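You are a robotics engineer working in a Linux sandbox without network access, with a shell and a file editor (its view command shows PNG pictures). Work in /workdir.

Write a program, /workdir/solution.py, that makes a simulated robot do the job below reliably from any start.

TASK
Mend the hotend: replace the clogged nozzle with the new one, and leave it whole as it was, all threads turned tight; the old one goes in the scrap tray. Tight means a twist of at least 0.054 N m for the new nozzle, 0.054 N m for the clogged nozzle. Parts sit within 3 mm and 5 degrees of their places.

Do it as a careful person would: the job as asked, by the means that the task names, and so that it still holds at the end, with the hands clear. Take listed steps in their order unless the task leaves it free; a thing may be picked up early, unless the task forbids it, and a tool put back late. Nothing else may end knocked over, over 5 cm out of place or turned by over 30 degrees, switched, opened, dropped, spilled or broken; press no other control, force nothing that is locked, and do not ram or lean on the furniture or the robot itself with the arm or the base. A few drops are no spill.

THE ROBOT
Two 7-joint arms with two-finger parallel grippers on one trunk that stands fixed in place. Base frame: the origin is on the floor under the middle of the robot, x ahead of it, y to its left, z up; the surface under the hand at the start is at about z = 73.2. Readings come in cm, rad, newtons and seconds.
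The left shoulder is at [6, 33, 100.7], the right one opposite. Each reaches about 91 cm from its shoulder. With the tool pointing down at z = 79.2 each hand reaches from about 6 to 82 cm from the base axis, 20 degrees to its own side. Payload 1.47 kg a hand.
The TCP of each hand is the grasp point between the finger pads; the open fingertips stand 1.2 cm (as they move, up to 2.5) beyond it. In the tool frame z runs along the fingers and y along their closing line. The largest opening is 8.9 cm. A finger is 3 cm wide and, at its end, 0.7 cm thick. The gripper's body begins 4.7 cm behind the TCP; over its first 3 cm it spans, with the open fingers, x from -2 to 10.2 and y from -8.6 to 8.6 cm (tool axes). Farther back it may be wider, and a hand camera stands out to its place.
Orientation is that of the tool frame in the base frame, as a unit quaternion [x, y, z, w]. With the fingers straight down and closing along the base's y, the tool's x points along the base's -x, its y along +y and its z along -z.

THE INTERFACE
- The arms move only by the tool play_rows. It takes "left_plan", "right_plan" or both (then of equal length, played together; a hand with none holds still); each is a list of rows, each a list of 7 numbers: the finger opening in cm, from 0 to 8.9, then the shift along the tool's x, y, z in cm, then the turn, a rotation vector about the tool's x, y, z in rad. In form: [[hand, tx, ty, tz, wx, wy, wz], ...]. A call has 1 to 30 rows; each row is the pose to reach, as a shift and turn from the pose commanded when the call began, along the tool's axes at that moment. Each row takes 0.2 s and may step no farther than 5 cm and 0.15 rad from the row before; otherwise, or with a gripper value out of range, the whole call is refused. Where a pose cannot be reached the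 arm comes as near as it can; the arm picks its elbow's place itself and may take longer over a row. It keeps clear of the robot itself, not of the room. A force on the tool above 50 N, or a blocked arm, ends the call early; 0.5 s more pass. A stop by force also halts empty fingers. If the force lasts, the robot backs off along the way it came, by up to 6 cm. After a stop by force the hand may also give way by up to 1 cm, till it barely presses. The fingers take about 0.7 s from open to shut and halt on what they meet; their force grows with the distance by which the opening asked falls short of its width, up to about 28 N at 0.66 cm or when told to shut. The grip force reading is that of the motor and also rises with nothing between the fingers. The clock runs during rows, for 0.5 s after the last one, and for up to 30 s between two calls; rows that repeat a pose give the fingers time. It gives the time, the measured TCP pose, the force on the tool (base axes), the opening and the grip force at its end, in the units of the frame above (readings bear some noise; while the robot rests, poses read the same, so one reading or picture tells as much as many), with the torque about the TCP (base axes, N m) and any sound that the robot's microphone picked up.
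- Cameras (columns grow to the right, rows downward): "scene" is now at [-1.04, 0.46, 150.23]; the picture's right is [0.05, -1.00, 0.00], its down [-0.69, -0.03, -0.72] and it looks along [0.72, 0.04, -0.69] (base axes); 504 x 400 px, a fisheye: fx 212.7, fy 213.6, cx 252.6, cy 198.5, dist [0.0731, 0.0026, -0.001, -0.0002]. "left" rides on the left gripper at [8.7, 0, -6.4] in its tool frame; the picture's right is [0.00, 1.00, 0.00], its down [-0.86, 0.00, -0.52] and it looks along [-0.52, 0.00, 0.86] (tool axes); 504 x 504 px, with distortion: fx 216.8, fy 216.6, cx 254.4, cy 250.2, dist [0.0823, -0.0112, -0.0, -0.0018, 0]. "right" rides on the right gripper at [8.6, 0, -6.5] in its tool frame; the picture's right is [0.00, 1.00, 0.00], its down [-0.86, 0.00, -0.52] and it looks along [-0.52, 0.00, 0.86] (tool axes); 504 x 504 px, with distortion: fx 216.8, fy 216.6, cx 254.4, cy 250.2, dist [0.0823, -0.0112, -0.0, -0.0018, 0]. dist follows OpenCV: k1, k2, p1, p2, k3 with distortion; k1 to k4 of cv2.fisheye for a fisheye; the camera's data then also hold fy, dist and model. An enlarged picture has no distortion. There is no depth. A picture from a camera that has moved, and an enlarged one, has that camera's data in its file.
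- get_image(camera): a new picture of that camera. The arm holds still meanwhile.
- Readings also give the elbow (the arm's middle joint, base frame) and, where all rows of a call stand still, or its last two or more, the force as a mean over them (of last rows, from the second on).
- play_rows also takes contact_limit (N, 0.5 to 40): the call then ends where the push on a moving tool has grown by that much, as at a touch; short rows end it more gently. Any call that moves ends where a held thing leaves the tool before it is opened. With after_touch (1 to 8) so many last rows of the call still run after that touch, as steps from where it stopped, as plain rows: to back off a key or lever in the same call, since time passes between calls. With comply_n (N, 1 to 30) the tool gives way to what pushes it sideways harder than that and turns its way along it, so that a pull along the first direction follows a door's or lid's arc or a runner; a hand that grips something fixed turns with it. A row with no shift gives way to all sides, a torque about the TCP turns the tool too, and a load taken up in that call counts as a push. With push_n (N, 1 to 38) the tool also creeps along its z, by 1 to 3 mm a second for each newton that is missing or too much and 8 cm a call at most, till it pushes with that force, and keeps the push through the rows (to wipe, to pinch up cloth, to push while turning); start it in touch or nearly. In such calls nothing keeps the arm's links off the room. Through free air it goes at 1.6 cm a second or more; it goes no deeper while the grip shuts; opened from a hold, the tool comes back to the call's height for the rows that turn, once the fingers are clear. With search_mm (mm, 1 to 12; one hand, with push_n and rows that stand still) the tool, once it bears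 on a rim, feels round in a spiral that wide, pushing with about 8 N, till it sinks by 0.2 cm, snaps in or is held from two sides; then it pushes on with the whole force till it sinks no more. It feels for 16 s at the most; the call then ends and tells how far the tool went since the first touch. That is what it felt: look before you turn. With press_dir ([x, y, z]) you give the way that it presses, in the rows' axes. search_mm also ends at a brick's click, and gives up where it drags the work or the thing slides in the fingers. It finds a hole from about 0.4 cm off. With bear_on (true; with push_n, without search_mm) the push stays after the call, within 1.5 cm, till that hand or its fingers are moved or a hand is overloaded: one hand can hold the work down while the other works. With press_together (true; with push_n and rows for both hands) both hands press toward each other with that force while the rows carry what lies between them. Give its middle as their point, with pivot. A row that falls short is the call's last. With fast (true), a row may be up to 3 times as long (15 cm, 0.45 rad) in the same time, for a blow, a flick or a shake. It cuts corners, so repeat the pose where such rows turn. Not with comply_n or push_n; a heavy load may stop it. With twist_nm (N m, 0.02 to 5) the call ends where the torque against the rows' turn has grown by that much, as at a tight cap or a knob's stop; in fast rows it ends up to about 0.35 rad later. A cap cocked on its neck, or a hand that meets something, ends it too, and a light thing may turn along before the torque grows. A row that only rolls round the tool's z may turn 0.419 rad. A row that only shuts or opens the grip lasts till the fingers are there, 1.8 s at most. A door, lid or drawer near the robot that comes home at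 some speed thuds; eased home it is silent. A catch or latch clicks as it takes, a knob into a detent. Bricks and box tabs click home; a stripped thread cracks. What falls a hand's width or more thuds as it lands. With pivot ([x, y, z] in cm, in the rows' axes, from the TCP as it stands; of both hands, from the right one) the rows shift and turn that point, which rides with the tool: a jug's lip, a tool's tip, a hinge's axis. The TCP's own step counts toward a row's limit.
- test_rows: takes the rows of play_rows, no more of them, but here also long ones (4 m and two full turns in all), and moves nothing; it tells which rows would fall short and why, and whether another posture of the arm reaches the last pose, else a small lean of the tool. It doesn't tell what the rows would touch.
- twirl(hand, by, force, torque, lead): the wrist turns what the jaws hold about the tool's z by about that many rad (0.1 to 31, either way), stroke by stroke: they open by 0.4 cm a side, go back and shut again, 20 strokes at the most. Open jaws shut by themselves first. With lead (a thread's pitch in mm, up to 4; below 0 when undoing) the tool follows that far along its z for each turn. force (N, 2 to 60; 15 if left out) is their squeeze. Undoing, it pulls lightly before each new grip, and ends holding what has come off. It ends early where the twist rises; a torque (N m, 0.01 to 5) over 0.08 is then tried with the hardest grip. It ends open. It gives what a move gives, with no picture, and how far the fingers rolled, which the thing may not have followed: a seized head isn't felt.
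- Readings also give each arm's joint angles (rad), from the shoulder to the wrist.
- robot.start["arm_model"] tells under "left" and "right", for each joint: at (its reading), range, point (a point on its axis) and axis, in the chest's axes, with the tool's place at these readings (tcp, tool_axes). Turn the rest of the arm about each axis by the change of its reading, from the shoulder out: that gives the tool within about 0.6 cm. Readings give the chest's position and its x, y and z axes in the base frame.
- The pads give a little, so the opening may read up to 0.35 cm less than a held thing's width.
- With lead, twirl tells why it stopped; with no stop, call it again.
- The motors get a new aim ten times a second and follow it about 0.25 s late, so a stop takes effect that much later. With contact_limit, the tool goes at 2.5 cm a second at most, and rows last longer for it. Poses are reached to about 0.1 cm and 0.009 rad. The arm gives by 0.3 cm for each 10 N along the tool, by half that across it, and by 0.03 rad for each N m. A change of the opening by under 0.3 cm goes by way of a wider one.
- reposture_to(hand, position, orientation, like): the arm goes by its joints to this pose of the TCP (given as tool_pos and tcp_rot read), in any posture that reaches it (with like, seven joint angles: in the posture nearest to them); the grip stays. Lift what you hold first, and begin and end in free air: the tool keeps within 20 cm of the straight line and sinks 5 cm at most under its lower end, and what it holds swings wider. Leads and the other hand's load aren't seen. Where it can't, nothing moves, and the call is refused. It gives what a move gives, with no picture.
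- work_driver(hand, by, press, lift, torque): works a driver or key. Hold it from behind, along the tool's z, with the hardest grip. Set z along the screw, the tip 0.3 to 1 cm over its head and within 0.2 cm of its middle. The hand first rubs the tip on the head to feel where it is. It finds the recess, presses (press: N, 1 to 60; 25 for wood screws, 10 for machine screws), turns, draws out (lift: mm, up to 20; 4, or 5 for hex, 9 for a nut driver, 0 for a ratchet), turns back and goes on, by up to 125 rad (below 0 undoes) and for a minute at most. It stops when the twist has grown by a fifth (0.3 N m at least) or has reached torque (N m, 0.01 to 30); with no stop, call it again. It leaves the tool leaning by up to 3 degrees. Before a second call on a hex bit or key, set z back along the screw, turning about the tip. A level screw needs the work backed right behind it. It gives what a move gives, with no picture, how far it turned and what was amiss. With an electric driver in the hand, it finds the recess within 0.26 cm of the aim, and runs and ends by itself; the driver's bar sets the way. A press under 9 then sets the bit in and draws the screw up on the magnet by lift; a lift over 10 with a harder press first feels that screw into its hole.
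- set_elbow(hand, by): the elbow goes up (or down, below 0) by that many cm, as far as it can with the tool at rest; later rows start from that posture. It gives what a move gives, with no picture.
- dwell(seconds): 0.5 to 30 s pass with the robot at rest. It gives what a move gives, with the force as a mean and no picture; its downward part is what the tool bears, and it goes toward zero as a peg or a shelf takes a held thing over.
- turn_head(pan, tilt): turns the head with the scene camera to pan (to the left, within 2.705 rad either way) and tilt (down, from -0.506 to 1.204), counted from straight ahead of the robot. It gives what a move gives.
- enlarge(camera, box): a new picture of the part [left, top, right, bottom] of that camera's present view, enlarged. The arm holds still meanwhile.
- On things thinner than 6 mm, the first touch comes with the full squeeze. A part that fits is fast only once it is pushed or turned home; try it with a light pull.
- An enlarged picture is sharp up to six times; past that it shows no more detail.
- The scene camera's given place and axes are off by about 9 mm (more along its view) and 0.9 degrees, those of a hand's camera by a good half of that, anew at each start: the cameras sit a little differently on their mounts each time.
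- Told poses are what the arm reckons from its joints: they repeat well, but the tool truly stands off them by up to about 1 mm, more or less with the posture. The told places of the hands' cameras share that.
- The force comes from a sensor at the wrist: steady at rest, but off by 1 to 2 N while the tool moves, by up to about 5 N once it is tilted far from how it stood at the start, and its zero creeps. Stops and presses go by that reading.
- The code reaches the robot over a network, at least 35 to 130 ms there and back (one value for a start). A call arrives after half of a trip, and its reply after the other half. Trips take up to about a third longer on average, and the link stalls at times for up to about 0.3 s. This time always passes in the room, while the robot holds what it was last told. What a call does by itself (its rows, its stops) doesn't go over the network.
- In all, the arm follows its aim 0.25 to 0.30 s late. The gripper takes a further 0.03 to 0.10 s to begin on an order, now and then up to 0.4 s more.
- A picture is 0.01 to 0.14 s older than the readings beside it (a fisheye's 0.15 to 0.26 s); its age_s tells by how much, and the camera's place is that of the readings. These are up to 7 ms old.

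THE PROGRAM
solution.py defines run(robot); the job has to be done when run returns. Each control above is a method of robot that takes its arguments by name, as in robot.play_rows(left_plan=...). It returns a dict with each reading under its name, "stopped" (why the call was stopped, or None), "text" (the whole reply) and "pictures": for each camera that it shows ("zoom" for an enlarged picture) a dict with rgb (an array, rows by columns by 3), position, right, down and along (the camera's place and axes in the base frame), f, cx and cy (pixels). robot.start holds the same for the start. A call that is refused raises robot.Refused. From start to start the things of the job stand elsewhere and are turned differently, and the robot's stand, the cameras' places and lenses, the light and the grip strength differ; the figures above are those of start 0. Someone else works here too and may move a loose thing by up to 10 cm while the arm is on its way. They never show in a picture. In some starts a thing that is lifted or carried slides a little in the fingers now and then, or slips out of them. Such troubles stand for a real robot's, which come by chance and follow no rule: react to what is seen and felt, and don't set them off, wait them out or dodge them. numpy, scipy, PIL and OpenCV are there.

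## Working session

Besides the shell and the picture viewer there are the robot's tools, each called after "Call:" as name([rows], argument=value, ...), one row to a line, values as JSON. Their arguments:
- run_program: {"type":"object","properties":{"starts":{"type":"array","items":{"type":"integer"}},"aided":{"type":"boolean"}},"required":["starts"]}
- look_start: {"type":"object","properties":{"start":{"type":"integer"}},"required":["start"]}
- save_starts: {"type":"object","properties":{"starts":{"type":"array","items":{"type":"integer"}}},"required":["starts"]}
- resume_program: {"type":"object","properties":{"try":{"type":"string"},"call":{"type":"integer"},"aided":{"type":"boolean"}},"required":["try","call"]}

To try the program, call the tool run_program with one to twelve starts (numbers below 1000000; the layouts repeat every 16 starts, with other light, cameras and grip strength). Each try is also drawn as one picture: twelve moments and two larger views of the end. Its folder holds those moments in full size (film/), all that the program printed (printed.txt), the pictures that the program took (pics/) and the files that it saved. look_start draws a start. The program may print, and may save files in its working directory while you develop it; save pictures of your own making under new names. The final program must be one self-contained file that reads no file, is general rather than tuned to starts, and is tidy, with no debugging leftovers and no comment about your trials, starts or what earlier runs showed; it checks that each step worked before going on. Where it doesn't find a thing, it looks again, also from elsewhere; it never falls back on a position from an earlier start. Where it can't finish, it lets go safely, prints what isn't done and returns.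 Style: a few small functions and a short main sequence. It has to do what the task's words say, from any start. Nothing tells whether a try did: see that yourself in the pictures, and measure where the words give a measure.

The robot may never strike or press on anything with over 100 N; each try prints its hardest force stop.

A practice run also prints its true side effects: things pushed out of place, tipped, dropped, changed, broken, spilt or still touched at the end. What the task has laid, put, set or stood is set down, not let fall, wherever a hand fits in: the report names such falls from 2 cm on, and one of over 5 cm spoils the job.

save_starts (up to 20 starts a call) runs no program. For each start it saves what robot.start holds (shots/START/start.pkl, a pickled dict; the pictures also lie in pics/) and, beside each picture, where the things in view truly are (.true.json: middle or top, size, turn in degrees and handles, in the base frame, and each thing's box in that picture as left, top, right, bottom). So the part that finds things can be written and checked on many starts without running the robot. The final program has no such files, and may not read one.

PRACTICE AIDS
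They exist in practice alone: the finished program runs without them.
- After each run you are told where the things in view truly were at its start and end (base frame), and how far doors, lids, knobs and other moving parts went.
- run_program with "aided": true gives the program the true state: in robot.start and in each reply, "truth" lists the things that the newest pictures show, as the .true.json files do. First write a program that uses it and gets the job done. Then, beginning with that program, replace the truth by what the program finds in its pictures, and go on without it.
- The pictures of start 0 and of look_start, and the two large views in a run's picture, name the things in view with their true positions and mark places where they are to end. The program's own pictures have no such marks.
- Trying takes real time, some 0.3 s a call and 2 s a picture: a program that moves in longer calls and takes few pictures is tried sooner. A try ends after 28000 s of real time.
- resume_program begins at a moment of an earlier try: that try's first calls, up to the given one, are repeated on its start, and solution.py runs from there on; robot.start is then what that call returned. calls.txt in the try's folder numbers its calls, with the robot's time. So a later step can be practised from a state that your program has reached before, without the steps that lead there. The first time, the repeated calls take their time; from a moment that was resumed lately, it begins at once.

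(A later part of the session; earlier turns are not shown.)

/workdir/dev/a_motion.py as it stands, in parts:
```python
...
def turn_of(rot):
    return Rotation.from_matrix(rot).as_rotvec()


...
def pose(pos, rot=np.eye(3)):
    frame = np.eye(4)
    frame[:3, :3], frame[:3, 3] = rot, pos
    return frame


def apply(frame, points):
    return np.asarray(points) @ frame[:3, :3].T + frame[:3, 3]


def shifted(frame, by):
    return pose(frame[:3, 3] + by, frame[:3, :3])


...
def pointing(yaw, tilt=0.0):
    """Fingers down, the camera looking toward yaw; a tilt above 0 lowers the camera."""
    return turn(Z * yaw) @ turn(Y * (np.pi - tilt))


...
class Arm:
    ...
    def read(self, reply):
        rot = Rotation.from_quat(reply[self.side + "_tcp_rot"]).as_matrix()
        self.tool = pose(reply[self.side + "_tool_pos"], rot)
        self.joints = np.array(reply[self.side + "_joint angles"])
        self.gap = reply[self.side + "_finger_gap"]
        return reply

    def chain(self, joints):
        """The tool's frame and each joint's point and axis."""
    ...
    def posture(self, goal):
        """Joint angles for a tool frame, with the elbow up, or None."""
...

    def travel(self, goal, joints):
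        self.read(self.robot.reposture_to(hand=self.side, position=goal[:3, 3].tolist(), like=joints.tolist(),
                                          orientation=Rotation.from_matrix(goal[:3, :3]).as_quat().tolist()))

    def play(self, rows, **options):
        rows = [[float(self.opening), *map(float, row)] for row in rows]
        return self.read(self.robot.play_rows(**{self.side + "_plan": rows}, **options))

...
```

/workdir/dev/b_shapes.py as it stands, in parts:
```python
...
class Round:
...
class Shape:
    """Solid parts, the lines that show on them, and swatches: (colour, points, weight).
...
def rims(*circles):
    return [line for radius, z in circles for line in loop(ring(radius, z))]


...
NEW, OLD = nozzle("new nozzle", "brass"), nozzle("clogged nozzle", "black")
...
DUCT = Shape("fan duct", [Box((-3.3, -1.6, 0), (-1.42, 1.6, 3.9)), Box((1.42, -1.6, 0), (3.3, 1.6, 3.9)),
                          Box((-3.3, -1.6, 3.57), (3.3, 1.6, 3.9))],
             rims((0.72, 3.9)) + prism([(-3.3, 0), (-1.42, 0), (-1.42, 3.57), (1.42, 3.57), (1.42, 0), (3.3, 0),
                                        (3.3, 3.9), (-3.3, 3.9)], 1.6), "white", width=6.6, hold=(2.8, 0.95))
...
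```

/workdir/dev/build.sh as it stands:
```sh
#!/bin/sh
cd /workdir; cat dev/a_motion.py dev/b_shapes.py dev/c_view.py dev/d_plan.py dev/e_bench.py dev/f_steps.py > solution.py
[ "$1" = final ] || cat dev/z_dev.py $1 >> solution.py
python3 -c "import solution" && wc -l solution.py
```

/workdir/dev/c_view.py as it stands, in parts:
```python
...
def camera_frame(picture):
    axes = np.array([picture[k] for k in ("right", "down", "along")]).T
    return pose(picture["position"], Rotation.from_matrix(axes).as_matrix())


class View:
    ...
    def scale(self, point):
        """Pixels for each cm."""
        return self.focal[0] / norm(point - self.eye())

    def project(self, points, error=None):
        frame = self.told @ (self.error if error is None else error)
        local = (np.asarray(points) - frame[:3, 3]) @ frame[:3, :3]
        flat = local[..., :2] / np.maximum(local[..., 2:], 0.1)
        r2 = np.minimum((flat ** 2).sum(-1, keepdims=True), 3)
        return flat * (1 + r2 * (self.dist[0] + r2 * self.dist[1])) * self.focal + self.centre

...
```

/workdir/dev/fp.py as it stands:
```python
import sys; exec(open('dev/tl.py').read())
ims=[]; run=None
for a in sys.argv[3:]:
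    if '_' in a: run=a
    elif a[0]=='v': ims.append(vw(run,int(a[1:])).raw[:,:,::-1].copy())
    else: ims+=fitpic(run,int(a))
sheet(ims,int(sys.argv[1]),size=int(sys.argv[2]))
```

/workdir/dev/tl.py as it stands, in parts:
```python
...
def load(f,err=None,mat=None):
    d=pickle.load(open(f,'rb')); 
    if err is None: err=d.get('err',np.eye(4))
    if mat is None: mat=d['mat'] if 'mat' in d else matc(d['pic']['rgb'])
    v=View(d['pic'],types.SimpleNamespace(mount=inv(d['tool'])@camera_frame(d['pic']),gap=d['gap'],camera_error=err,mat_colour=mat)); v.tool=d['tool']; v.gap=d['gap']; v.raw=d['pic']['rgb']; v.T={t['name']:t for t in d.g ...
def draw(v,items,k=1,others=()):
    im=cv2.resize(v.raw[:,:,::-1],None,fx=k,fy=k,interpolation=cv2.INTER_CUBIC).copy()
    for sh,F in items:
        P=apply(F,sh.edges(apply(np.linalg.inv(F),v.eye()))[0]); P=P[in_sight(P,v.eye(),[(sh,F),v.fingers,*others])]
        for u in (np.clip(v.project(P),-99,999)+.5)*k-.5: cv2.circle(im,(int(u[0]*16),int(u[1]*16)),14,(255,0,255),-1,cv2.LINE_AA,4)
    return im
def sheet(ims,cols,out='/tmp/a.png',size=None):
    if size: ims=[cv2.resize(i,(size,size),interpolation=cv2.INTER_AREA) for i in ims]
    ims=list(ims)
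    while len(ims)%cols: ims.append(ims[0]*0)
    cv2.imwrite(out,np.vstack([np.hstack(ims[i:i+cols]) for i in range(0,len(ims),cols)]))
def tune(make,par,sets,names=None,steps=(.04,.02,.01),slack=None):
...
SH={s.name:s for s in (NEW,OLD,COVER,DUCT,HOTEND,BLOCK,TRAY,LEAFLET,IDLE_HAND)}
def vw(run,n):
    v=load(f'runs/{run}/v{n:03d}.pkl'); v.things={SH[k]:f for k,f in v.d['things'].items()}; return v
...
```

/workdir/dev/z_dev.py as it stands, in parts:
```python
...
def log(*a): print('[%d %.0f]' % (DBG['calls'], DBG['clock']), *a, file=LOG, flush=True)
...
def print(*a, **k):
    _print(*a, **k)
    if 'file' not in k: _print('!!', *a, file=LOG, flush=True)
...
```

```bash
cd /workdir; cat > /tmp/x1.py <<'EOF'

def run(robot):
    import pickle
    st=pickle.load(open('/workdir/shots/0/start.pkl','rb'))
    class R: 
        start=st
        def __getattr__(s,k): return getattr(robot,k)
    arm=Arm(R(),'left'); arm.read(robot.dwell(seconds=0.5)); print(arm.tool[:3,3],arm.joints)
    j0=arm.joints.copy(); T0=arm.tool.copy()
    def tr(j):
        j=np.array(j,float); T=arm.chain(j)[0]
        try: arm.travel(T,j); print('ok',j,arm.joints); return True
        except robot.Refused as e: print('refused',j,e)
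    g=np.array([0.567,0.623,0.007,1.497,-0.235,0.781,-2.422])
    for q7 in (-2.422,-2,-1.5,-1,-0.7,0):
        g[6]=q7
        if tr(g): break
    g[6]=-2.422; tr(g)
    for q7 in (2.5,2,1.5,1,.5):
        g[6]=q7
        if tr(g): break
EOF
dev/build.sh /tmp/x1.py
```

```text
1061 solution.py
```

Call:
resume_program(try="017_start0", call=88, aided=true)

```text
start 0: the program ran to its end; ended at 237 s after 9 calls; force stops 0; side effects: ph clogged is still touched; picture: runs/018_start0/film.png
truly, at the start (base frame, cm): new nozzle middle [47.7, -7.2, 73.9], turned 66.0 degrees; heater cover middle [59.0, -2.5, 81.0], turned -180.0 degrees; fan duct middle [59.0, -2.5, 80.8], turned -180.0 degrees; clogged nozzle middle [59.0, -2.5, 81.2], turned -180.0 degrees; scrap top [74.3, -1.4, 73.6], turned -148.0 degrees; hotend leaflet middle [65.7, -33.2, 86.5], turned -178.0 degrees
truly, at the end (base frame, cm): new nozzle middle [47.7, -7.2, 73.9], turned 66.0 degrees; heater cover middle [42.1, 9.0, 74.4], turned 179.0 degrees; fan duct middle [36.0, -17.0, 75.1], turned -180.0 degrees; clogged nozzle middle [65.4, -1.6, 86.0], turned -169.0 degrees; scrap top [74.3, -1.4, 73.6], turned -148.0 degrees; scrap tray middle [74.3, -1.4, 74.6], turned -148.0 degrees; hotend leaflet middle [65.7, -33.2, 86.5], turned -178.0 degrees; terminal plug middle [98.2, -3.3, 75.0], turned -180.0 degrees; flat fuse middle [101.0, 1.7, 75.0], turned -90.0 degrees; terminal plug middle [104.0, -3.3, 74.9], turned -180.0 degrees; fan bridge middle [104.0, -9.1, 75.8], turned -180.0 degrees; flat fuse middle [107.0, 1.7, 75.0], turned -90.0 degrees
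[69.45  6.03 97.09] [ 0.41  1.05 -0.03  0.43  0.03  1.67  2.49]
refused [ 0.57  0.62  0.01  1.5  -0.23  0.78 -2.42] it found no way there; nothing moved
refused [ 0.57  0.62  0.01  1.5  -0.23  0.78 -2.  ] it found no way there; nothing moved
refused [ 0.57  0.62  0.01  1.5  -0.23  0.78 -1.5 ] it found no way there; nothing moved
refused [ 0.57  0.62  0.01  1.5  -0.23  0.78 -1.  ] it found no way there; nothing moved
refused [ 0.57  0.62  0.01  1.5  -0.23  0.78 -0.7 ] it found no way there; nothing moved
refused [ 0.57  0.62  0.01  1.5  -0.23  0.78  0.  ] it found no way there; nothing moved
refused [ 0.57  0.62  0.01  1.5  -0.23  0.78 -2.42] it found no way there; nothing moved
ok [ 0.57  0.62  0.01  1.5  -0.23  0.78  2.5 ] [ 0.59  0.62 -0.02  1.5  -0.21  0.78  2.49]
```

```bash
cd /workdir; cat > /tmp/x1.py <<'EOF'

def run(robot):
    import pickle
    st=pickle.load(open('/workdir/shots/0/start.pkl','rb'))
    class R: 
        start=st
        def __getattr__(s,k): return getattr(robot,k)
    arm=Arm(R(),'left'); arm.read(robot.dwell(seconds=0.5)); print(arm.tool[:3,3],arm.joints, arm.tool[:3,2])
    j0=arm.joints.copy(); T0=arm.tool.copy()
    def tr(j):
        j=np.array(j,float); T=arm.chain(j)[0]
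        try: arm.travel(T,j); print('ok',j,arm.joints,T[:3,3]); return True
        except robot.Refused as e: print('refused',j,T[:3,3])
    g=np.array([0.567,0.623,0.007,1.497,-0.235,0.781,-2.422])
    for t in np.linspace(0,1,9)[1:]:
        tr(j0+(g-j0)*t)
    for q7 in (2.5,0,-2.4):
        g[6]=q7; tr(g)
    tr(j0)
    for q7 in (0,-2.4,2.4):
        j0[6]=q7; tr(j0)
EOF
dev/build.sh /tmp/x1.py
```

```text
1061 solution.py
```

Call:
resume_program(try="017_start0", call=88, aided=true)

```text
start 0: the program ran to its end; ended at 262 s after 16 calls; force stops 0; side effects: ph clogged is still touched; picture: runs/019_start0/film.png
truly, at the start (base frame, cm): new nozzle middle [47.7, -7.2, 73.9], turned 66.0 degrees; heater cover middle [59.0, -2.5, 81.0], turned -180.0 degrees; fan duct middle [59.0, -2.5, 80.8], turned -180.0 degrees; clogged nozzle middle [59.0, -2.5, 81.2], turned -180.0 degrees; scrap top [74.3, -1.4, 73.6], turned -148.0 degrees; hotend leaflet middle [65.7, -33.2, 86.5], turned -178.0 degrees
truly, at the end (base frame, cm): new nozzle middle [47.7, -7.2, 73.9], turned 66.0 degrees; heater cover middle [42.1, 9.0, 74.4], turned 179.0 degrees; fan duct middle [36.0, -17.0, 75.1], turned -180.0 degrees; clogged nozzle middle [69.5, 6.1, 94.7], turned -156.0 degrees; scrap top [74.3, -1.4, 73.6], turned -148.0 degrees; scrap tray middle [74.3, -1.4, 74.6], turned -148.0 degrees; terminal plug middle [98.2, -3.3, 75.0], turned -180.0 degrees; flat fuse middle [101.0, 1.7, 75.0], turned -90.0 degrees; hotend leaflet middle [65.7, -33.2, 86.5], turned -178.0 degrees; terminal plug middle [104.0, -3.3, 74.9], turned -180.0 degrees; fan bridge middle [104.0, -9.1, 75.8], turned -180.0 degrees; flat fuse middle [107.0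, 1.7, 75.0], turned -90.0 degrees
[69.45  6.02 97.1 ] [ 0.41  1.05 -0.03  0.43  0.03  1.67  2.49] [ 0.  0. -1.]
ok [ 0.43  0.99 -0.03  0.56 -0.01  1.56  1.88] [ 0.42  1.   -0.01  0.56 -0.02  1.56  1.89] [70.06  5.16 96.11]
ok [ 0.45  0.94 -0.02  0.7  -0.04  1.45  1.27] [ 0.45  0.94 -0.02  0.69 -0.04  1.45  1.26] [70.34  4.21 95.06]
ok [ 0.47  0.89 -0.02  0.83 -0.07  1.33  0.65] [ 0.46  0.89 -0.01  0.83 -0.07  1.34  0.65] [70.29  3.25 93.98]
ok [ 0.49  0.83 -0.01  0.96 -0.1   1.22  0.04] [ 0.48  0.83 -0.01  0.97 -0.11  1.22  0.04] [69.89  2.29 92.87]
ok [ 0.51  0.78 -0.01  1.1  -0.14  1.11 -0.58] [ 0.5   0.79  0.01  1.08 -0.15  1.13 -0.58] [69.14  1.31 91.74]
ok [ 0.53  0.73 -0.    1.23 -0.17  1.   -1.19] [ 0.51  0.73  0.02  1.23 -0.18  1.   -1.19] [68.03  0.34 90.6 ]
ok [ 0.55  0.68  0.    1.36 -0.2   0.89 -1.81] [ 0.53  0.67  0.03  1.37 -0.22  0.89 -1.8 ] [66.54 -0.62 89.45]
ok [ 0.57  0.62  0.01  1.5  -0.24  0.78 -2.42] [ 0.54  0.62  0.04  1.5  -0.26  0.78 -2.41] [64.68 -1.55 88.3 ]
refused [ 0.57  0.62  0.01  1.5  -0.23  0.78  2.5 ] [64.68 -1.55 88.3 ]
ok [ 0.57  0.62  0.01  1.5  -0.23  0.78  0.  ] [ 0.59  0.62 -0.03  1.5  -0.21  0.78 -0.01] [64.68 -1.54 88.3 ]
ok [ 0.57  0.62  0.01  1.5  -0.23  0.78 -2.4 ] [ 0.55  0.62  0.03  1.49 -0.25  0.79 -2.39] [64.68 -1.55 88.3 ]
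refused [ 0.41  1.05 -0.03  0.43  0.03  1.67  2.49] [69.45  6.11 97.11]
refused [ 0.41  1.05 -0.03  0.43  0.03  1.67  0.  ] [69.44  6.12 97.11]
ok [ 0.41  1.05 -0.03  0.43  0.03  1.67 -2.4 ] [ 0.4   1.04  0.02  0.44 -0.02  1.66 -2.39] [69.45  6.11 97.11]
ok [ 0.41  1.05 -0.03  0.43  0.03  1.67  2.4 ] [ 0.42  1.04 -0.09  0.43  0.08  1.67  2.39] [69.45  6.11 97.11]
```

```bash
cd /workdir; python3 - <<'EOF'
import re
p='dev/a_motion.py'; s=open(p).read()
old=s[s.index("    def travel("):s.index("    def play(")]
new='''    def travel(self, goal, joints, splits=3):
        """Go by the joints, in shorter stretches if the robot will not go all the way at once."""
        try:
            self.read(self.robot.reposture_to(hand=self.side, position=goal[:3, 3].tolist(), like=joints.tolist(),
                                              orientation=Rotation.from_matrix(goal[:3, :3]).as_quat().tolist()))
        except self.robot.Refused:
            if not splits:
                raise
            halfway = (self.joints + joints) / 2
            self.travel(self.chain(halfway)[0], halfway, splits - 1)
            self.travel(goal, joints, splits - 1)

'''
open(p,'w').write(s.replace(old,new))
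EOF
cat > dev/lg.sh <<'EOF'
#!/bin/sh
# lg.sh RUN from to [pattern] : log lines between two call numbers, shortened
awk -v a=$2 -v b=$3 '{ if ($0 ~ /^\[/) { n=substr($1,2)+0 }; if (n>=a && n<=b) print }' /workdir/runs/$1/log.txt | grep -E "${4:-.}" | sed -E 's/ +/ /g; s/\[ /[/g; s/ \]/]/g; s/ [0-9.]+s$//; s/^\[([0-9]+) [0-9]+\]/\1/; s/clogged nozzle/OLD/; s/new nozzle/NEW/; s/heater cover/COV/; s/fan duct/DUCT/; s/axis \[-?0\. -?0\. 1\.\]//' | cut -c1-200
EOF
chmod +x dev/lg.sh; grep -n "=====" runs/017_start2/log.txt; dev/lg.sh 017_start2 255 345
```

```text
12:[20 19] ===== bring fan duct on_table
23:[44 58] ===== bring heater cover on_table
34:[70 100] ===== bring clogged nozzle in_tray
49:[103 242] ===== bring new nozzle on_seat
69:[150 306] ===== tighten
74:[159 401] ===== bring heater cover on_seat
85:[186 445] ===== bring fan duct on_seat
256 hand DUCT v [65] merit 0.34 at [72.62 -15.72 79.66]  hd 90 shift [-0.16 -0. -0.14] [-0.25 0.06 0.94] err [0.12 -0.02 -0.09] 0
256 held [-0.09 0.06 0.8] pitch -0.2 depth -0.21 err [0.06 -0.14 0.06] 0
261 lower DUCT aim [72.6 -15.94] got [0.02 -0.13 0.69] F [-0.1, -1.1, 1.0]
263 hand DUCT v [66] merit 0.36 at [72.64 -15.74 79.63]  hd 90 shift [-0.16 -0. -0.14] [-0.25 0.06 0.94] err [0.13 0.06 -0.02] 0
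263 held [-0.09 0.06 0.8] pitch -0.2 depth -0.21 err [0.07 -0.07 0.13] 0
266 lower DUCT aim [72.6 -15.94] got [0.02 -0.13 0.7] F [0.0, -1.3, 1.1]
268 hand DUCT v [67] merit 0.37 at [72.74 -15.79 79.66]  hd 90 shift [-0.16 0. -0.14] [-0.25 0.06 0.94] err [0.13 0.01 -0.09] 0
268 held [-0.09 0.06 0.8] pitch -0.2 depth -0.21 err [0.07 -0.12 0.05] 0
273 lower DUCT aim [72.6 -15.94] got [0.04 -0.09 0.75] F [0.2, -1.3, 1.5]
275 hand DUCT v [68] merit 0.36 at [72.73 -15.86 79.69] axis [-0.01 0. 1.] hd 90 shift [-0.16 -0. -0.14] [-0.25 0.06 0.94] err [0.11 0.04 -0.06] 0
275 held [-0.09 0.06 0.8] pitch -0.2 depth -0.21 err [0.03 -0.11 0.06] 0
280 lower DUCT aim [72.6 -15.94] got [0.02 -0.09 0.71] F [1.0, -2.1, 0.9]
282 hand DUCT v [69] merit 0.36 at [72.6 -15.73 79.62]  hd 90 shift [-0.16 -0. -0.14] [-0.25 0.06 0.94] err [0.09 -0.03 -0.03] 0
282 held [-0.09 0.06 0.8] pitch -0.2 depth -0.21 err [0.04 -0.14 0.09] 0
!! Trying again: the DUCT does not go down into its place.
285 hand DUCT v [70] merit 0.29 at [61.11 -33.83 78.57]  hd 90 shift [-0.18 -0.01 -0.55] [-0.27 0.07 1.35] err [0.1 -0.02 -0.08] 1
285 held [-0.11 0.07 1.22] pitch -0.2 depth -0.21 err [0.04 -0.14 0.09] 1
290 lower DUCT aim [61. -34.] got [0.02 0.03 0.14] F [1.1, -0.3, 0.9]
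290 let go DUCT [61.03 -33.98 73.32] yaw 180 tilt -0
297 fit DUCT v [71, 72] merit 0.57 at [61.16 -33.87 73.14]  hd 90 shift [0.13 0.11 -0.18] err [0.15 0.03 -0.01] 0
297 reach DUCT [61.15 -33.86 76.92] yaw -180 tilt 0 room 4.55
300 fit DUCT v [73] merit 0.55 at [61.15 -33.85 73.14]  hd 90 shift [-0. 0.01 0.] err [0.15 0.05 -0.01] 0
304 hand DUCT v [74] merit 0.31 at [61.11 -33.78 73.14]  hd 90 shift [-0.24 -0.07 -0.01] [-0.3 0.07 1.07] err [0.1 0.02 -0.01] 0
304 held [-0.16 0.07 0.95] pitch 0.2 depth -0.19 err [0.06 -0.09 0.11] 0
307 hand DUCT v [75] merit 0.44 at [72.69 -15.89 84.55]  hd 90 shift [-0.19 -0.02 -0.15] [-0.34 0.09 1.1] err [0.08 0.01 -0.1] 0
307 held [-0.16 0.09 0.95] pitch 0.2 depth -0.24 err [0.04 -0.12 0.07] 0
312 lower DUCT aim [72.62 -16.02] got [-0.04 -0.04 0.69] F [0.2, -0.6, 1.2]
314 hand DUCT v [76] merit 0.30 at [72.73 -15.93 79.66] axis [-0.01 0. 1.] hd 90 shift [-0.15 -0.07 -0.14] [-0.31 0.16 1.08] err [0.12 -0.13 -0.09] 0
314 held [-0.15 0.15 0.95] pitch 0.2 depth -0.20 err [0.07 -0.23 0.05] 0
319 lower DUCT aim [72.66 -16.] got [-0.01 -0.09 0.74] F [0.2, -1.0, 1.3]
321 hand DUCT v [77] merit 0.38 at [72.73 -15.81 79.72]  hd 90 shift [-0.17 0.06 -0.15] [-0.33 0.1 1.09] err [0.02 -0.01 -0.03] 0
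321 held [-0.16 0.1 0.95] pitch 0.2 depth -0.23 err [-0.01 -0.12 0.08] 0
326 lower DUCT aim [72.62 -15.96] got [0.03 -0.08 0.7] F [0.9, -0.7, 0.9]
328 hand DUCT v [78] merit 0.37 at [72.72 -15.81 79.65]  hd 90 shift [-0.17 0. -0.15] [-0.33 0.09 1.1] err [0.13 -0.01 -0.1] 0
328 held [-0.16 0.09 0.95] pitch 0.2 depth -0.23 err [0.07 -0.14 0.05] 0
333 lower DUCT aim [72.6 -15.94] got [0.06 -0.06 0.74] F [-0.1, -0.7, 1.1]
335 hand DUCT v [79] merit 0.40 at [72.76 -15.78 79.68]  hd 90 shift [-0.18 0. -0.15] [-0.33 0.09 1.1] err [0.05 0.02 -0.07] 0
335 held [-0.16 0.09 0.95] pitch 0.2 depth -0.23 err [0. -0.08 0.07] 0
340 lower DUCT aim [72.56 -15.94] got [0.06 -0.14 0.71] F [0.8, -0.8, 1.2]
342 hand DUCT v [80] merit 0.37 at [72.6 -15.79 79.65]  hd 90 shift [-0.18 -0. -0.15] [-0.33 0.09 1.1] err [0.1 0.01 -0.1] 0
342 held [-0.16 0.09 0.95] pitch 0.2 depth -0.23 err [0.05 -0.13 0.04] 0
```

```bash
cd /workdir; dev/lg.sh 017_start2 0 44 'fit|held|lower'; dev/lg.sh 017_start2 186 232;  dev/lg.sh 017_start2 640 710 'lower|fit|let|!!|reach'
```

```text
20 fit DUCT 0.73 [72.62 -16.02 78.78] 90.2
20 fit leaflet 1.00 [101.81 -22.41 73.18] -103.1
20 fit nozzle holder 0.95 [73.66 -35.07 73.18] 90.1
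20 fit scrap tray 0.81 [62.83 2.34 73.18] 102.1
24 fit DUCT v [11, 12] merit 0.50 at [72.63 -16.01 78.77]  hd 90 shift [0.02 0. -0.01] err [0.13 -0.01 -0.08] 0
27 fit DUCT v [13] merit 0.50 at [72.63 -16.02 78.77]  hd 90 shift [-0. -0.01 0.] err [0.13 -0.02 -0.08] 0
31 held [-0.11 0.06 0.89] pitch -0.3 depth -0.21 err [0.02 -0.14 0.06] 0
34 held [-0.12 0.06 0.89] pitch -0.3 depth -0.20 err [0. -0.13 0.07] 0
37 lower DUCT aim [61. -34.] got [-0.01 0.01 0.11] F [0.2, 0.1, 0.0]
44 fit DUCT v [16, 17] merit 0.58 at [61.12 -33.88 73.16]  hd 90 shift [0.13 0.11 -0.13] err [0.12 0.02 0.01] 0
186 fit COV v [51, 52] merit 0.75 at [72.62 -16.02 79.72]  hd 89 shift [0.02 -0.06 -0.01] err [0.12 -0.02 -0.03] 0
186 ===== bring DUCT on_seat
190 fit DUCT v [53, 54] merit 0.59 at [61.1 -33.89 73.17]  hd 90 shift [-0.02 -0. 0.02] err [0.1 0.01 0.02] 0
190 reach DUCT [61.1 -33.89 76.95] yaw 180 tilt 0 room 4.57
193 fit DUCT v [55] merit 0.53 at [61.11 -33.9 73.17]  hd 90 shift [0.01 -0.02 0.] err [0.11 -0. 0.02] 0
197 hand DUCT v [56] merit 0.30 at [61.09 -33.85 73.13]  hd 90 shift [-0.24 -0.06 -0.06] [-0.26 0.06 0.94] err [0.09 0.06 -0.02] 0
197 held [-0.09 0.06 0.8] pitch -0.2 depth -0.22 err [0.03 -0.08 0.11] 0
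200 hand DUCT v [57] merit 0.34 at [72.7 -15.9 84.62]  hd 90 shift [-0.16 -0. -0.14] [-0.25 0.06 0.94] err [0.1 0.01 -0.03] 0
200 held [-0.09 0.06 0.8] pitch -0.2 depth -0.21 err [0.01 -0.1 0.12] 0
205 lower DUCT aim [72.62 -16.02] got [-0.04 -0.06 0.66] F [-0.1, -0.2, 1.3]
207 hand DUCT v [58] merit 0.35 at [72.68 -15.95 79.62]  hd 90 shift [-0.16 -0. -0.14] [-0.25 0.06 0.94] err [0.07 0.05 -0.03] 0
207 held [-0.09 0.06 0.8] pitch -0.2 depth -0.21 err [-0. -0.08 0.12] 0
212 lower DUCT aim [72.62 -15.98] got [-0.02 -0.07 0.7] F [-0.2, -0.7, 1.0]
214 hand DUCT v [59] merit 0.38 at [72.66 -15.91 79.67]  hd 90 shift [-0.16 -0. -0.14] [-0.25 0.06 0.94] err [0.07 -0.01 -0.08] 0
214 held [-0.09 0.06 0.8] pitch -0.2 depth -0.21 err [0.01 -0.1 0.07] 0
219 lower DUCT aim [72.66 -15.98] got [-0.02 -0.1 0.68] F [0.0, -0.8, 1.1]
221 hand DUCT v [60] merit 0.33 at [72.72 -15.84 79.67]  hd 90 shift [-0.16 -0. -0.14] [-0.25 0.06 0.94] err [0.12 -0.04 -0.08] 0
221 held [-0.09 0.06 0.8] pitch -0.2 depth -0.21 err [0.08 -0.14 0.06] 0
226 lower DUCT aim [72.62 -15.96] got [0.05 -0.08 0.72] F [-0.3, -1.3, 1.4]
228 hand DUCT v [61] merit 0.34 at [72.65 -15.73 79.66]  hd 90 shift [-0.16 0. -0.14] [-0.25 0.06 0.94] err [0.06 -0.02 -0.09] 0
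228 held [-0.09 0.06 0.8] pitch -0.2 depth -0.21 err [0. -0.12 0.08] 0
646 lower DUCT aim [72.66 -15.98] got [0.03 -0.04 0.74] F [1.0, -0.7, 1.4]
653 lower DUCT aim [72.6 -15.94] got [0.04 -0.01 0.92] F [1.9, -0.5, 1.2]
660 lower DUCT aim [72.54 -15.98] got [0.08 0.01 0.92] F [1.0, -0.4, 1.1]
667 lower DUCT aim [72.5 -15.96] got [0.02 -0.22 0.55] F [0.7, -2.6, 0.3]
674 lower DUCT aim [72.5 -15.96] got [0.11 -0.02 0.9] F [1.5, 0.4, 1.3]
681 lower DUCT aim [72.5 -15.96] got [0.09 -0.2 0.68] F [1.4, -2.4, 1.9]
687 lower DUCT aim [72.5 -15.96] got [0.09 0. 0.89] F [1.4, 0.2, 0.9]
694 lower DUCT aim [72.48 -16.02] got [0.07 -0.16 0.55] F [1.9, -1.9, 0.3]
701 lower DUCT aim [72.48 -16.02] got [0.06 -0.13 0.12] F [0.1, -3.0, 2.9]
701 let go DUCT [72.55 -16.14 78.9] yaw -180 tilt -0
708 fit DUCT v [139, 140] merit 0.47 at [72.64 -16.02 78.81]  hd 90 shift [0.09 0.12 -0.09] err [0.14 -0.03 -0.04] 0
!! The hotend is mended.
```

```bash
cd /workdir; python3 - <<'EOF'
exec(open('dev/tl.py').read())
for n in (55,56,57,58):
    v=vw('017_start2',n); print(n,v.tool[:3,3],v.d['mount'][:3,3], v.d['err'][:3,3], turn_of(v.d['err'][:3,:3]), v.told[:3,3], turn_of(v.tool[:3,:3]), v.focal, v.centre)
for s in (0,1,2,3):
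    st=pickle.load(open(f'shots/{s}/start.pkl','rb')); 
    for side in 'left','right':
        a=Arm(types.SimpleNamespace(start=st),side); print(s,side,a.mount[:3,3],turn_of(a.mount[:3,:3]))
EOF
ls runs/017_start2/pics | head -5; ls runs/017_start2/pics | wc -l
```

```text
55 [ 61.339 -33.774  82.934] [ 8.52   0.053 -6.42 ] [ 0.214  0.03  -0.879] [ 0.01  -0.004  0.007] [ 69.87 -33.85  89.34] [-3.142  0.004  0.003] [765.1 765.1] [259.8 252.5]
56 [ 61.336 -33.774  76.873] [ 8.52   0.053 -6.42 ] [ 0.214  0.03  -0.879] [ 0.01  -0.004  0.007] [ 69.82 -33.81  83.34] [ 3.138 -0.001  0.009] [640.4 640.4] [265.3  91.9]
57 [ 72.944 -15.821  88.355] [ 8.52   0.053 -6.42 ] [ 0.214  0.03  -0.879] [ 0.01  -0.004  0.007] [ 81.43 -15.85  94.82] [ 3.138 -0.     0.008] [640.4 640.4] [259.6  86.2]
58 [ 72.912 -15.882  83.362] [ 8.52   0.053 -6.42 ] [ 0.214  0.03  -0.879] [ 0.01  -0.004  0.007] [ 81.38 -15.9   89.85] [3.139 0.004 0.013] [640.4 640.4] [259.6  86.2]
0 left [ 8.69  0.03 -6.45] [-0.426 -0.426  1.528]
0 right [ 8.64  0.09 -6.43] [-0.426 -0.426  1.528]
1 left [ 8.627  0.03  -6.477] [-0.427 -0.425  1.529]
1 right [ 8.7   0.02 -6.46] [-0.427 -0.427  1.528]
2 left [ 8.61 -0.05 -6.49] [-0.427 -0.427  1.527]
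2 right [ 8.52   0.053 -6.42 ] [-0.427 -0.427  1.526]
3 left [ 8.63  0.04 -6.5 ] [-0.427 -0.428  1.53 ]
3 right [ 8.69   0.093 -6.44 ] [-0.426 -0.428  1.528]
000_left.json
000_left.png
000_right.json
000_right.png
000_scene.json
286
```

```bash
cd /workdir; cat > /tmp/x1.py <<'EOF'

def run(robot):
    np.set_printoptions(precision=3)
    for side,y in ('right',-1),('left',1):
        arm=Arm(robot,side); print(side,'start',arm.mount[:3,3],turn_of(arm.mount[:3,:3]))
        def rep(tag):
            p=robot.get_image(camera=side)['pictures'][side]; M=inv(arm.tool)@camera_frame(p); print(tag,arm.tool[:3,3],M[:3,3],turn_of(M[:3,:3]))
        arm.read(robot.dwell(seconds=.5)); rep('dwell')
        for pos,yaw in ((50,18*y,103),0),((50,18*y,103),1.5*y),((50,18*y,103),-1.5*y),((70,18*y,103),0),((70,18*y,103),-1.5*y):
            T=pose(pos,pointing(yaw)); j=arm.posture(T)
            if j is not None: arm.travel(T,j); rep('%.1f'%yaw)
EOF
dev/build.sh /tmp/x1.py
```

```text
1059 solution.py
```

Call:
run_program(starts=[2], aided=true)

```text
start 2: the program ran to its end; ended at 46 s after 24 calls; force stops 0; side effects: none; picture: runs/020_start2/film.png
truly, at the start (base frame, cm): new nozzle middle [79.4, -21.3, 74.9], turned -131.0 degrees; heater cover middle [72.5, -16.0, 81.0], turned -90.0 degrees; fan duct middle [72.5, -16.0, 80.8], turned -90.0 degrees; scrap top [63.0, 2.6, 73.6], turned -78.0 degrees; scrap tray middle [63.0, 2.6, 74.6], turned -78.0 degrees
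truly, at the end (base frame, cm): new nozzle middle [79.4, -21.3, 74.9], turned -131.0 degrees; heater cover middle [72.5, -16.0, 81.0], turned -90.0 degrees; fan duct middle [72.5, -16.0, 80.8], turned -90.0 degrees; clogged nozzle middle [72.5, -16.0, 81.2], turned -90.0 degrees; scrap top [63.0, 2.6, 73.6], turned -78.0 degrees; terminal plug middle [73.4, 23.2, 75.0], turned -90.0 degrees; flat fuse middle [68.3, 26.0, 75.0], turned 0.0 degrees; fan bridge middle [79.1, 29.0, 75.8], turned -90.0 degrees; terminal plug middle [73.4, 29.0, 74.9], turned -90.0 degrees; flat fuse middle [68.3, 32.0, 75.0], turned 0.0 degrees; terminal plug middle [73.4, 34.8, 74.9], turned -90.0 degrees; scrap tray middle [63.0, 2.6, 74.6], turned -78.0 degrees; hotend leaflet middle [96.5, -21.2, 86.5], turned -104.0 degrees
right start [ 8.52   0.053 -6.42 ] [-0.427 -0.427  1.526]
dwell [ 40.17 -23.02 107.64] [ 8.53  0.07 -6.42] [-0.427 -0.427  1.527]
0.0 [ 50.   -18.01 102.99] [ 8.553  0.05  -6.453] [-0.428 -0.428  1.526]
-1.5 [ 50.01 -17.98 102.98] [ 8.687  0.096 -6.433] [-0.428 -0.425  1.527]
1.5 [ 50.02 -18.02 102.99] [ 8.567 -0.084 -6.434] [-0.426 -0.426  1.526]
0.0 [ 69.97 -18.04 102.98] [ 8.533  0.08  -6.433] [-0.427 -0.427  1.526]
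1.5 [ 69.98 -18.01 102.99] [ 8.557 -0.071 -6.464] [-0.423 -0.424  1.527]
left start [ 8.61 -0.05 -6.49] [-0.427 -0.427  1.527]
dwell [ 37.69  10.7  108.54] [ 8.61 -0.05 -6.49] [-0.427 -0.427  1.527]
0.0 [ 49.97  17.95 103.06] [ 8.59 -0.02 -6.48] [-0.427 -0.427  1.527]
1.5 [ 49.96  17.95 103.04] [ 8.653 -0.017 -6.472] [-0.425 -0.427  1.526]
-1.5 [ 49.99  18.04 103.05] [ 8.591  0.023 -6.487] [-0.426 -0.424  1.527]
0.0 [ 69.99  18.   103.01] [ 8.57  -0.033 -6.49 ] [-0.426 -0.426  1.526]
-1.5 [ 70.04  18.04 103.  ] [ 8.62   0.007 -6.49 ] [-0.428 -0.424  1.526]
```

```bash
cd /workdir; grep -n "=====\|!!" runs/017_start4/log.txt;  dev/lg.sh 017_start4 104 215 | grep -v "hand NEW" | head -60
```

```text
12:[20 26] ===== bring fan duct on_table
23:[46 67] ===== bring heater cover on_table
34:[72 112] ===== bring clogged nozzle in_tray
49:[105 248] ===== bring new nozzle on_seat
93:!! Trying again: the new nozzle does not go down into its place.
108:[240 408] ===== tighten
113:[249 503] ===== bring heater cover on_seat
124:[276 546] ===== bring fan duct on_seat
135:!! The hotend is mended.
105 fit OLD v [33, 34] merit 0.25 at [74.08 9.95 73.66] axis [-0.01 -0. 1.] hd -180 shift [-0.01 0.01 0.11] err [-0.03 -0.05 0.11] 0
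105 ===== bring NEW on_seat
109 fit NEW v [35, 36] merit 0.59 at [38.63 3.56 73.68] axis [0.01 0.08 1.] hd 2 shift [-0.11 -0.07 0.38] err [-0.05 -0.01 0.12] 4
109 reach NEW [38.66 3.72 77.89] yaw 90 tilt 0 room 0.07
112 fit NEW v [37] merit 0.50 at [38.65 3.56 73.68] axis [0.01 0.08 1.] hd 4 shift [0.01 0. 0.] err [-0.04 -0. 0.12] 4
116 held [0.02 -0.03 2.11] pitch 4.3 depth -0.54 err [0.04 0.02 0.15] 4
119 held [0.26 -0. 1.93] pitch 4.3 depth -0.54 err [-0.03 -0.25 0.23] 1
124 lower NEW aim [58.96 2.49] got [0.07 0.03 1.5] F [0.1, 0.1, 0.1]
126 held [0.26 -0. 1.92] pitch 4.3 depth -0.49 err [-0. -0.28 0.32] 1
131 lower NEW aim [58.92 2.47] got [0.02 -0.14 1.24] F [0.9, -2.7, -1.3]
133 held [0.26 0. 1.92] pitch 4.3 depth -0.49 err [0.05 -0.22 0.27] 1
138 lower NEW aim [58.92 2.53] got [0.03 0.01 1.5] F [-0.2, -0.1, 0.1]
140 held [0.26 0. 1.92] pitch 4.3 depth -0.48 err [-0.02 -0.23 0.31] 1
145 lower NEW aim [58.86 2.47] got [0.02 0.05 1.49] F [0.3, 0.0, 0.5]
147 held [0.26 0. 1.92] pitch 4.3 depth -0.46 err [0.03 -0.18 0.25] 1
152 lower NEW aim [59.04 2.41] got [-0.03 -0.1 1.23] F [0.4, -1.7, -0.7]
154 held [0.26 -0. 1.92] pitch 4.3 depth -0.49 err [0.03 -0.23 0.26] 1
159 lower NEW aim [59.12 2.49] got [0.06 0.01 1.49] F [-0.3, 0.2, 0.8]
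161 held [0.26 0. 1.92] pitch 4.3 depth -0.47 err [0.04 -0.2 0.23] 1
166 lower NEW aim [58.98 2.69] got [0.04 -0.01 1.5] F [-0.1, -0.6, 0.1]
168 held [0.26 0. 1.92] pitch 4.3 depth -0.48 err [0. -0.23 0.32] 1
173 lower NEW aim [58.8 2.43] got [0.12 -0.1 1.34] F [0.1, -0.4, 0.5]
175 held [0.26 -0. 1.92] pitch 4.3 depth -0.51 err [0. -0.17 0.26] 1
180 lower NEW aim [58.76 2.47] got [-0.04 0.01 1.51] F [-0.1, -0.5, 0.5]
182 held [0.25 0. 1.91] pitch 7.3 depth -0.49 err [0. -0.22 0.26] 1
187 lower NEW aim [58.78 2.71] got [-0.02 -0.03 1.48] F [-0.1, -0.1, 0.6]
189 held [0.25 0. 1.91] pitch 7.3 depth -0.51 err [-0.04 -0.28 0.25] 4
194 lower NEW aim [59.12 2.37] got [0.01 -0.03 1.49] F [-0.1, -0.2, 0.8]
196 held [0.25 0. 1.91] pitch 7.3 depth -0.50 err [0.01 -0.22 0.26] 4
201 lower NEW aim [58.76 2.31] got [-0. -0. 1.5] F [-0.4, 0.1, 0.5]
203 held [0.25 0. 1.91] pitch 7.3 depth -0.47 err [-0.02 -0.21 0.23] 3
!! Trying again: the NEW does not go down into its place.
206 held [0.25 0. 1.91] pitch 7.3 depth -0.48 err [0.09 -0.18 0.29] 4
211 lower NEW aim [53. -11.] got [0.01 -0.03 0.19] F [-0.6, -0.5, 0.2]
211 let go NEW [53. -11.03 73.49] yaw 88 tilt 7
```

```bash
cd /workdir; grep "hand new" runs/017_start4/log.txt | head -3 | cut -c1-200; python3 dev/fp.py 4 400 017_start4 38 39 40 28 21 22 14 15
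```

```text
[116 269]   hand new nozzle v [38] merit 0.20 at [38.61  4.03 73.32] axis [0.01 0.07 1.  ] hd 2 shift [ 0.03  0.41 -0.35] [-0.37 -0.03  2.49] err [ 0.02  0.45 -0.23] 4 0.4s
[119 274]   hand new nozzle v [39] merit 0.53 at [58.95  2.68 85.65] axis [0. 0. 1.] hd -0 shift [-0.02  0.15 -0.19] [-0.12 -0.    2.31] err [-0.05  0.18 -0.1 ] 1 0.4s
[126 282]   hand new nozzle v [40] merit 0.52 at [58.96  2.94 81.26] axis [-0.  0.  1.] hd -0 shift [ 0.01  0.37 -0.32] [-0.08 -0.    2.27] err [-0.04  0.14  0.01] 1 0.4s
```

View /tmp/a.png

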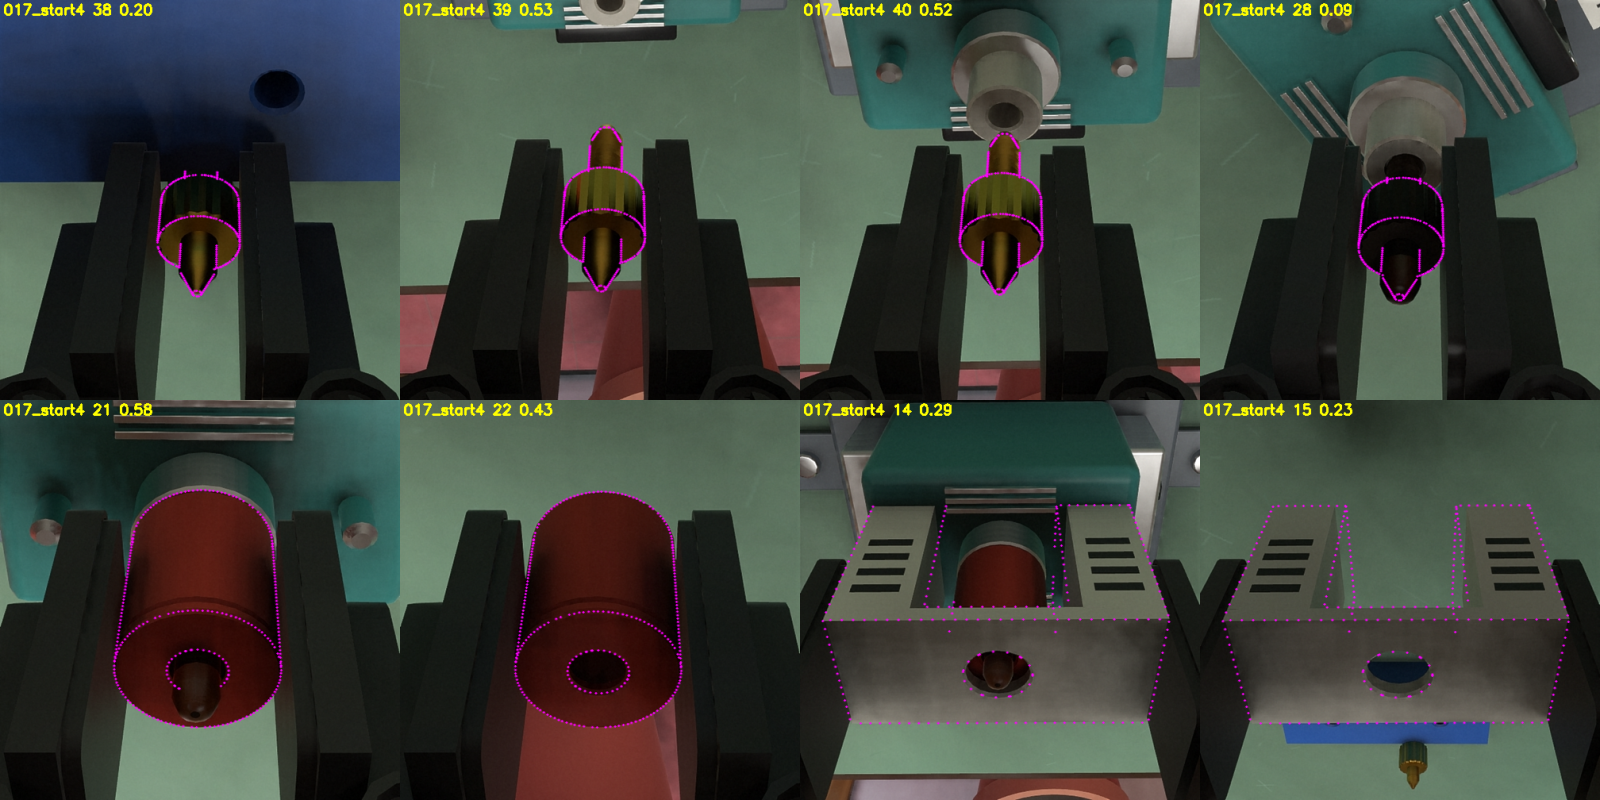

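```bash
cd /workdir; grep -h "fit new nozzle v \[.*,.*merit\|fit clogged nozzle v \[.*,.*merit" runs/017_start4/log.txt runs/016_start1/log.txt runs/017_start9/log.txt 2>/dev/null | cut -c1-110 | head -12; python3 dev/fp.py 4 400 017_start4 55 57 017_start9 32 26
```

```text
[76 120]   fit clogged nozzle v [25, 26] merit 0.54 at [58.95  2.49 79.47] axis [0. 0. 1.] hd 1 shift [-0.01 -
[105 248]   fit clogged nozzle v [33, 34] merit 0.25 at [74.08  9.95 73.66] axis [-0.01 -0.    1.  ] hd -180 s
[109 257]   fit new nozzle v [35, 36] merit 0.59 at [38.63  3.56 73.68] axis [0.01 0.08 1.  ] hd 2 shift [-0.1
[218 375]   fit new nozzle v [53, 54] merit 0.68 at [ 52.97 -10.67  73.32] axis [ 0. -0.  1.] hd -0 shift [-0.
[240 408]   fit new nozzle v [58, 59] merit 0.43 at [58.95  2.5  79.85] axis [0. 0. 1.] hd -0 shift [-0.01 -0.
[76 122]   fit clogged nozzle v [25, 26] merit 0.57 at [58.98  2.49 79.57] axis [0. 0. 1.] hd -178 shift [-0.0
[103 244]   fit clogged nozzle v [31, 32] merit 0.54 at [68.01 15.82 73.29] axis [-0.  0.  1.] hd 29 shift [ 0
[128 285]   fit clogged nozzle v [37, 38] merit 0.57 at [68.01 15.93 73.3 ] axis [-0.  0.  1.] hd 0 shift [-0.
[153 324]   fit clogged nozzle v [43, 44] merit 0.58 at [68.09 15.85 73.31] axis [-0.  0.  1.] hd 31 shift [ 0
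[178 369]   fit clogged nozzle v [49, 50] merit 0.58 at [76.02 13.89 73.33] axis [ 0. -0.  1.] hd 118 shift [-
[203 404]   fit clogged nozzle v [55, 56] merit 0.65 at [76.15 14.02 73.26] axis [ 0. -0.  1.] hd 123 shift [ 
[228 444]   fit clogged nozzle v [61, 62] merit 0.64 at [76.01 14.01 73.31] axis [-0.   -0.01  1.  ] hd 58 shi
```

```bash
cd /workdir; python3 - <<'EOF'
exec(open('dev/tl.py').read())
ims=[]
for run,n in (('017_start4',54),('017_start4',39),('017_start4',59)):
    name,starts,ns,F,m=pickle.load(open(f'runs/{run}/f{n:03d}.pkl','rb'))
    for k in ns[:2 if n==54 else 1]:
        v=vw(run,k); v.raw=np.clip(255*(v.raw/255.)**.6,0,255).astype(np.uint8); im=draw(v,[(SH[name],F)],k=3); c=(v.project(apply(F,NEW.middle))*3).astype(int); r=int(2.1*v.scale(F[:3,3])*3)
        im=cv2.copyMakeBorder(im,r,r,r,r,0); ims.append(im[c[1]:c[1]+2*r,c[0]:c[0]+2*r])
sheet(ims,4,size=450)
EOF
```

```text
(no output)
```

View /tmp/a.png

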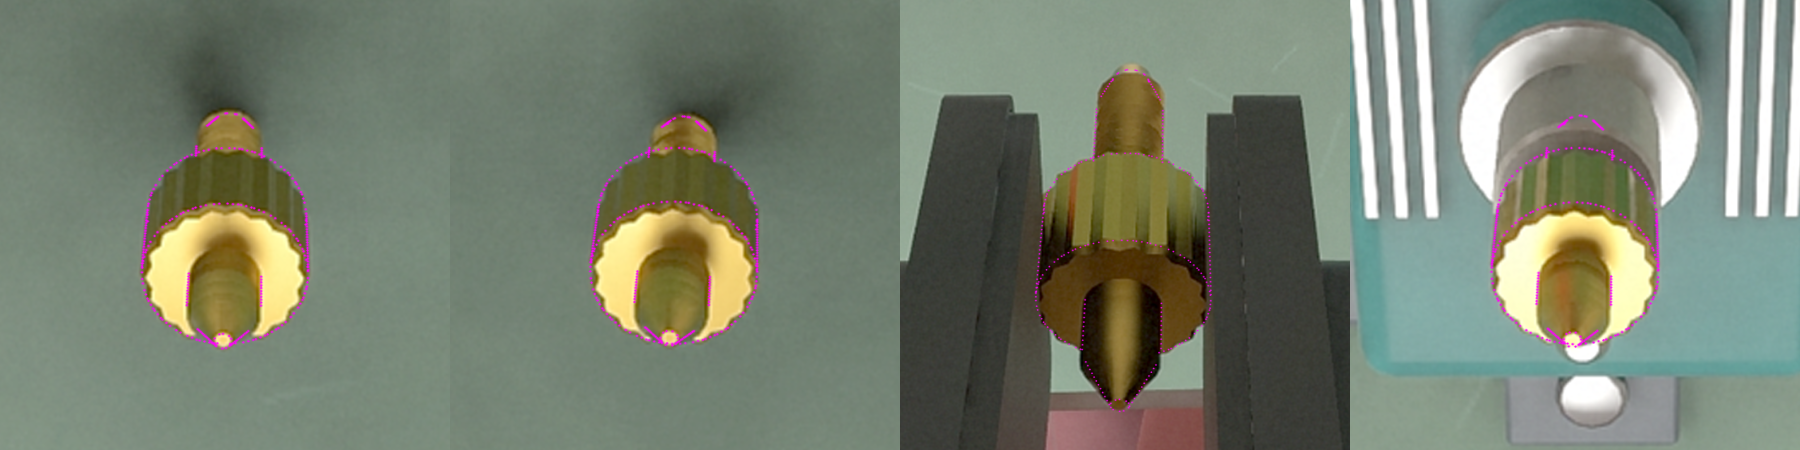

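```bash
cd /workdir; cat > /tmp/t.py <<'EOF'
exec(open('dev/tl.py').read())
def mk(r0,h0,h1,rs,z1,z2,rb,rt,z3,z4,r4):
    parts = [Round(0, h0, r0), Round(h0, h1, r0+.01, rs), Round(h1, z1, rs), Round(z1, z2, rb), Round(z2, z3, rt), Round(z3, z4, rt, r4)]
    return Shape('n', parts, rims((r0, 0), (rs,h1), (rb, z1), (rb, z2), (r4, z4)), 'brass', width=1.4, hold=(2.07, 0.35))
sets=[]
for run,n in (('017_start4',54),('017_start9',32),('017_start9',56),('017_start4',39),('017_start4',40),('017_start4',57)):
    name,starts,ns,F,m=pickle.load(open(f'runs/{run}/f{n:03d}.pkl','rb')); print(name,ns)
    if len(ns)==1:   # put in-hand at its true depth
        v=vw(run,ns[0]); 
        if n in (39,40): F=v.tool@shifted(inv(v.tool)@F, np.array([0.02,0,2.11])-apply(inv(v.tool)@F,Z*2.07))
        else: continue
    sets.append((F,[vw(run,k) for k in ns]))
par=dict(r0=.15,h0=.15,h1=.3,rs=.29,z1=1.6,z2=2.53,rb=.67,rt=.3,z3=3.02,z4=3.5,r4=.07)
print(tune(mk,par,sets,names=['r0','h0','h1','rs','z1','z2','rb','rt','z3','r4'],steps=(.03,.01),slack=[.01,.01,.01,.02,.02,0]))
EOF
time python3 /tmp/t.py
```

```text
new nozzle [53, 54]
clogged nozzle [31, 32]
clogged nozzle [55, 56]
new nozzle [39]
new nozzle [40]
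new nozzle [57]
({'r0': 0.19, 'h0': 0.03, 'h1': 0.22, 'rs': 0.29, 'z1': 1.58, 'z2': 2.54, 'rb': 0.67, 'rt': 0.3, 'z3': 3.08, 'z4': 3.5, 'r4': 0.01}, np.float64(5.254305749719689))<string>:52: RuntimeWarning: invalid value encountered in scalar divide

real	0m23.586s
user	0m23.710s
sys	0m0.060s
```

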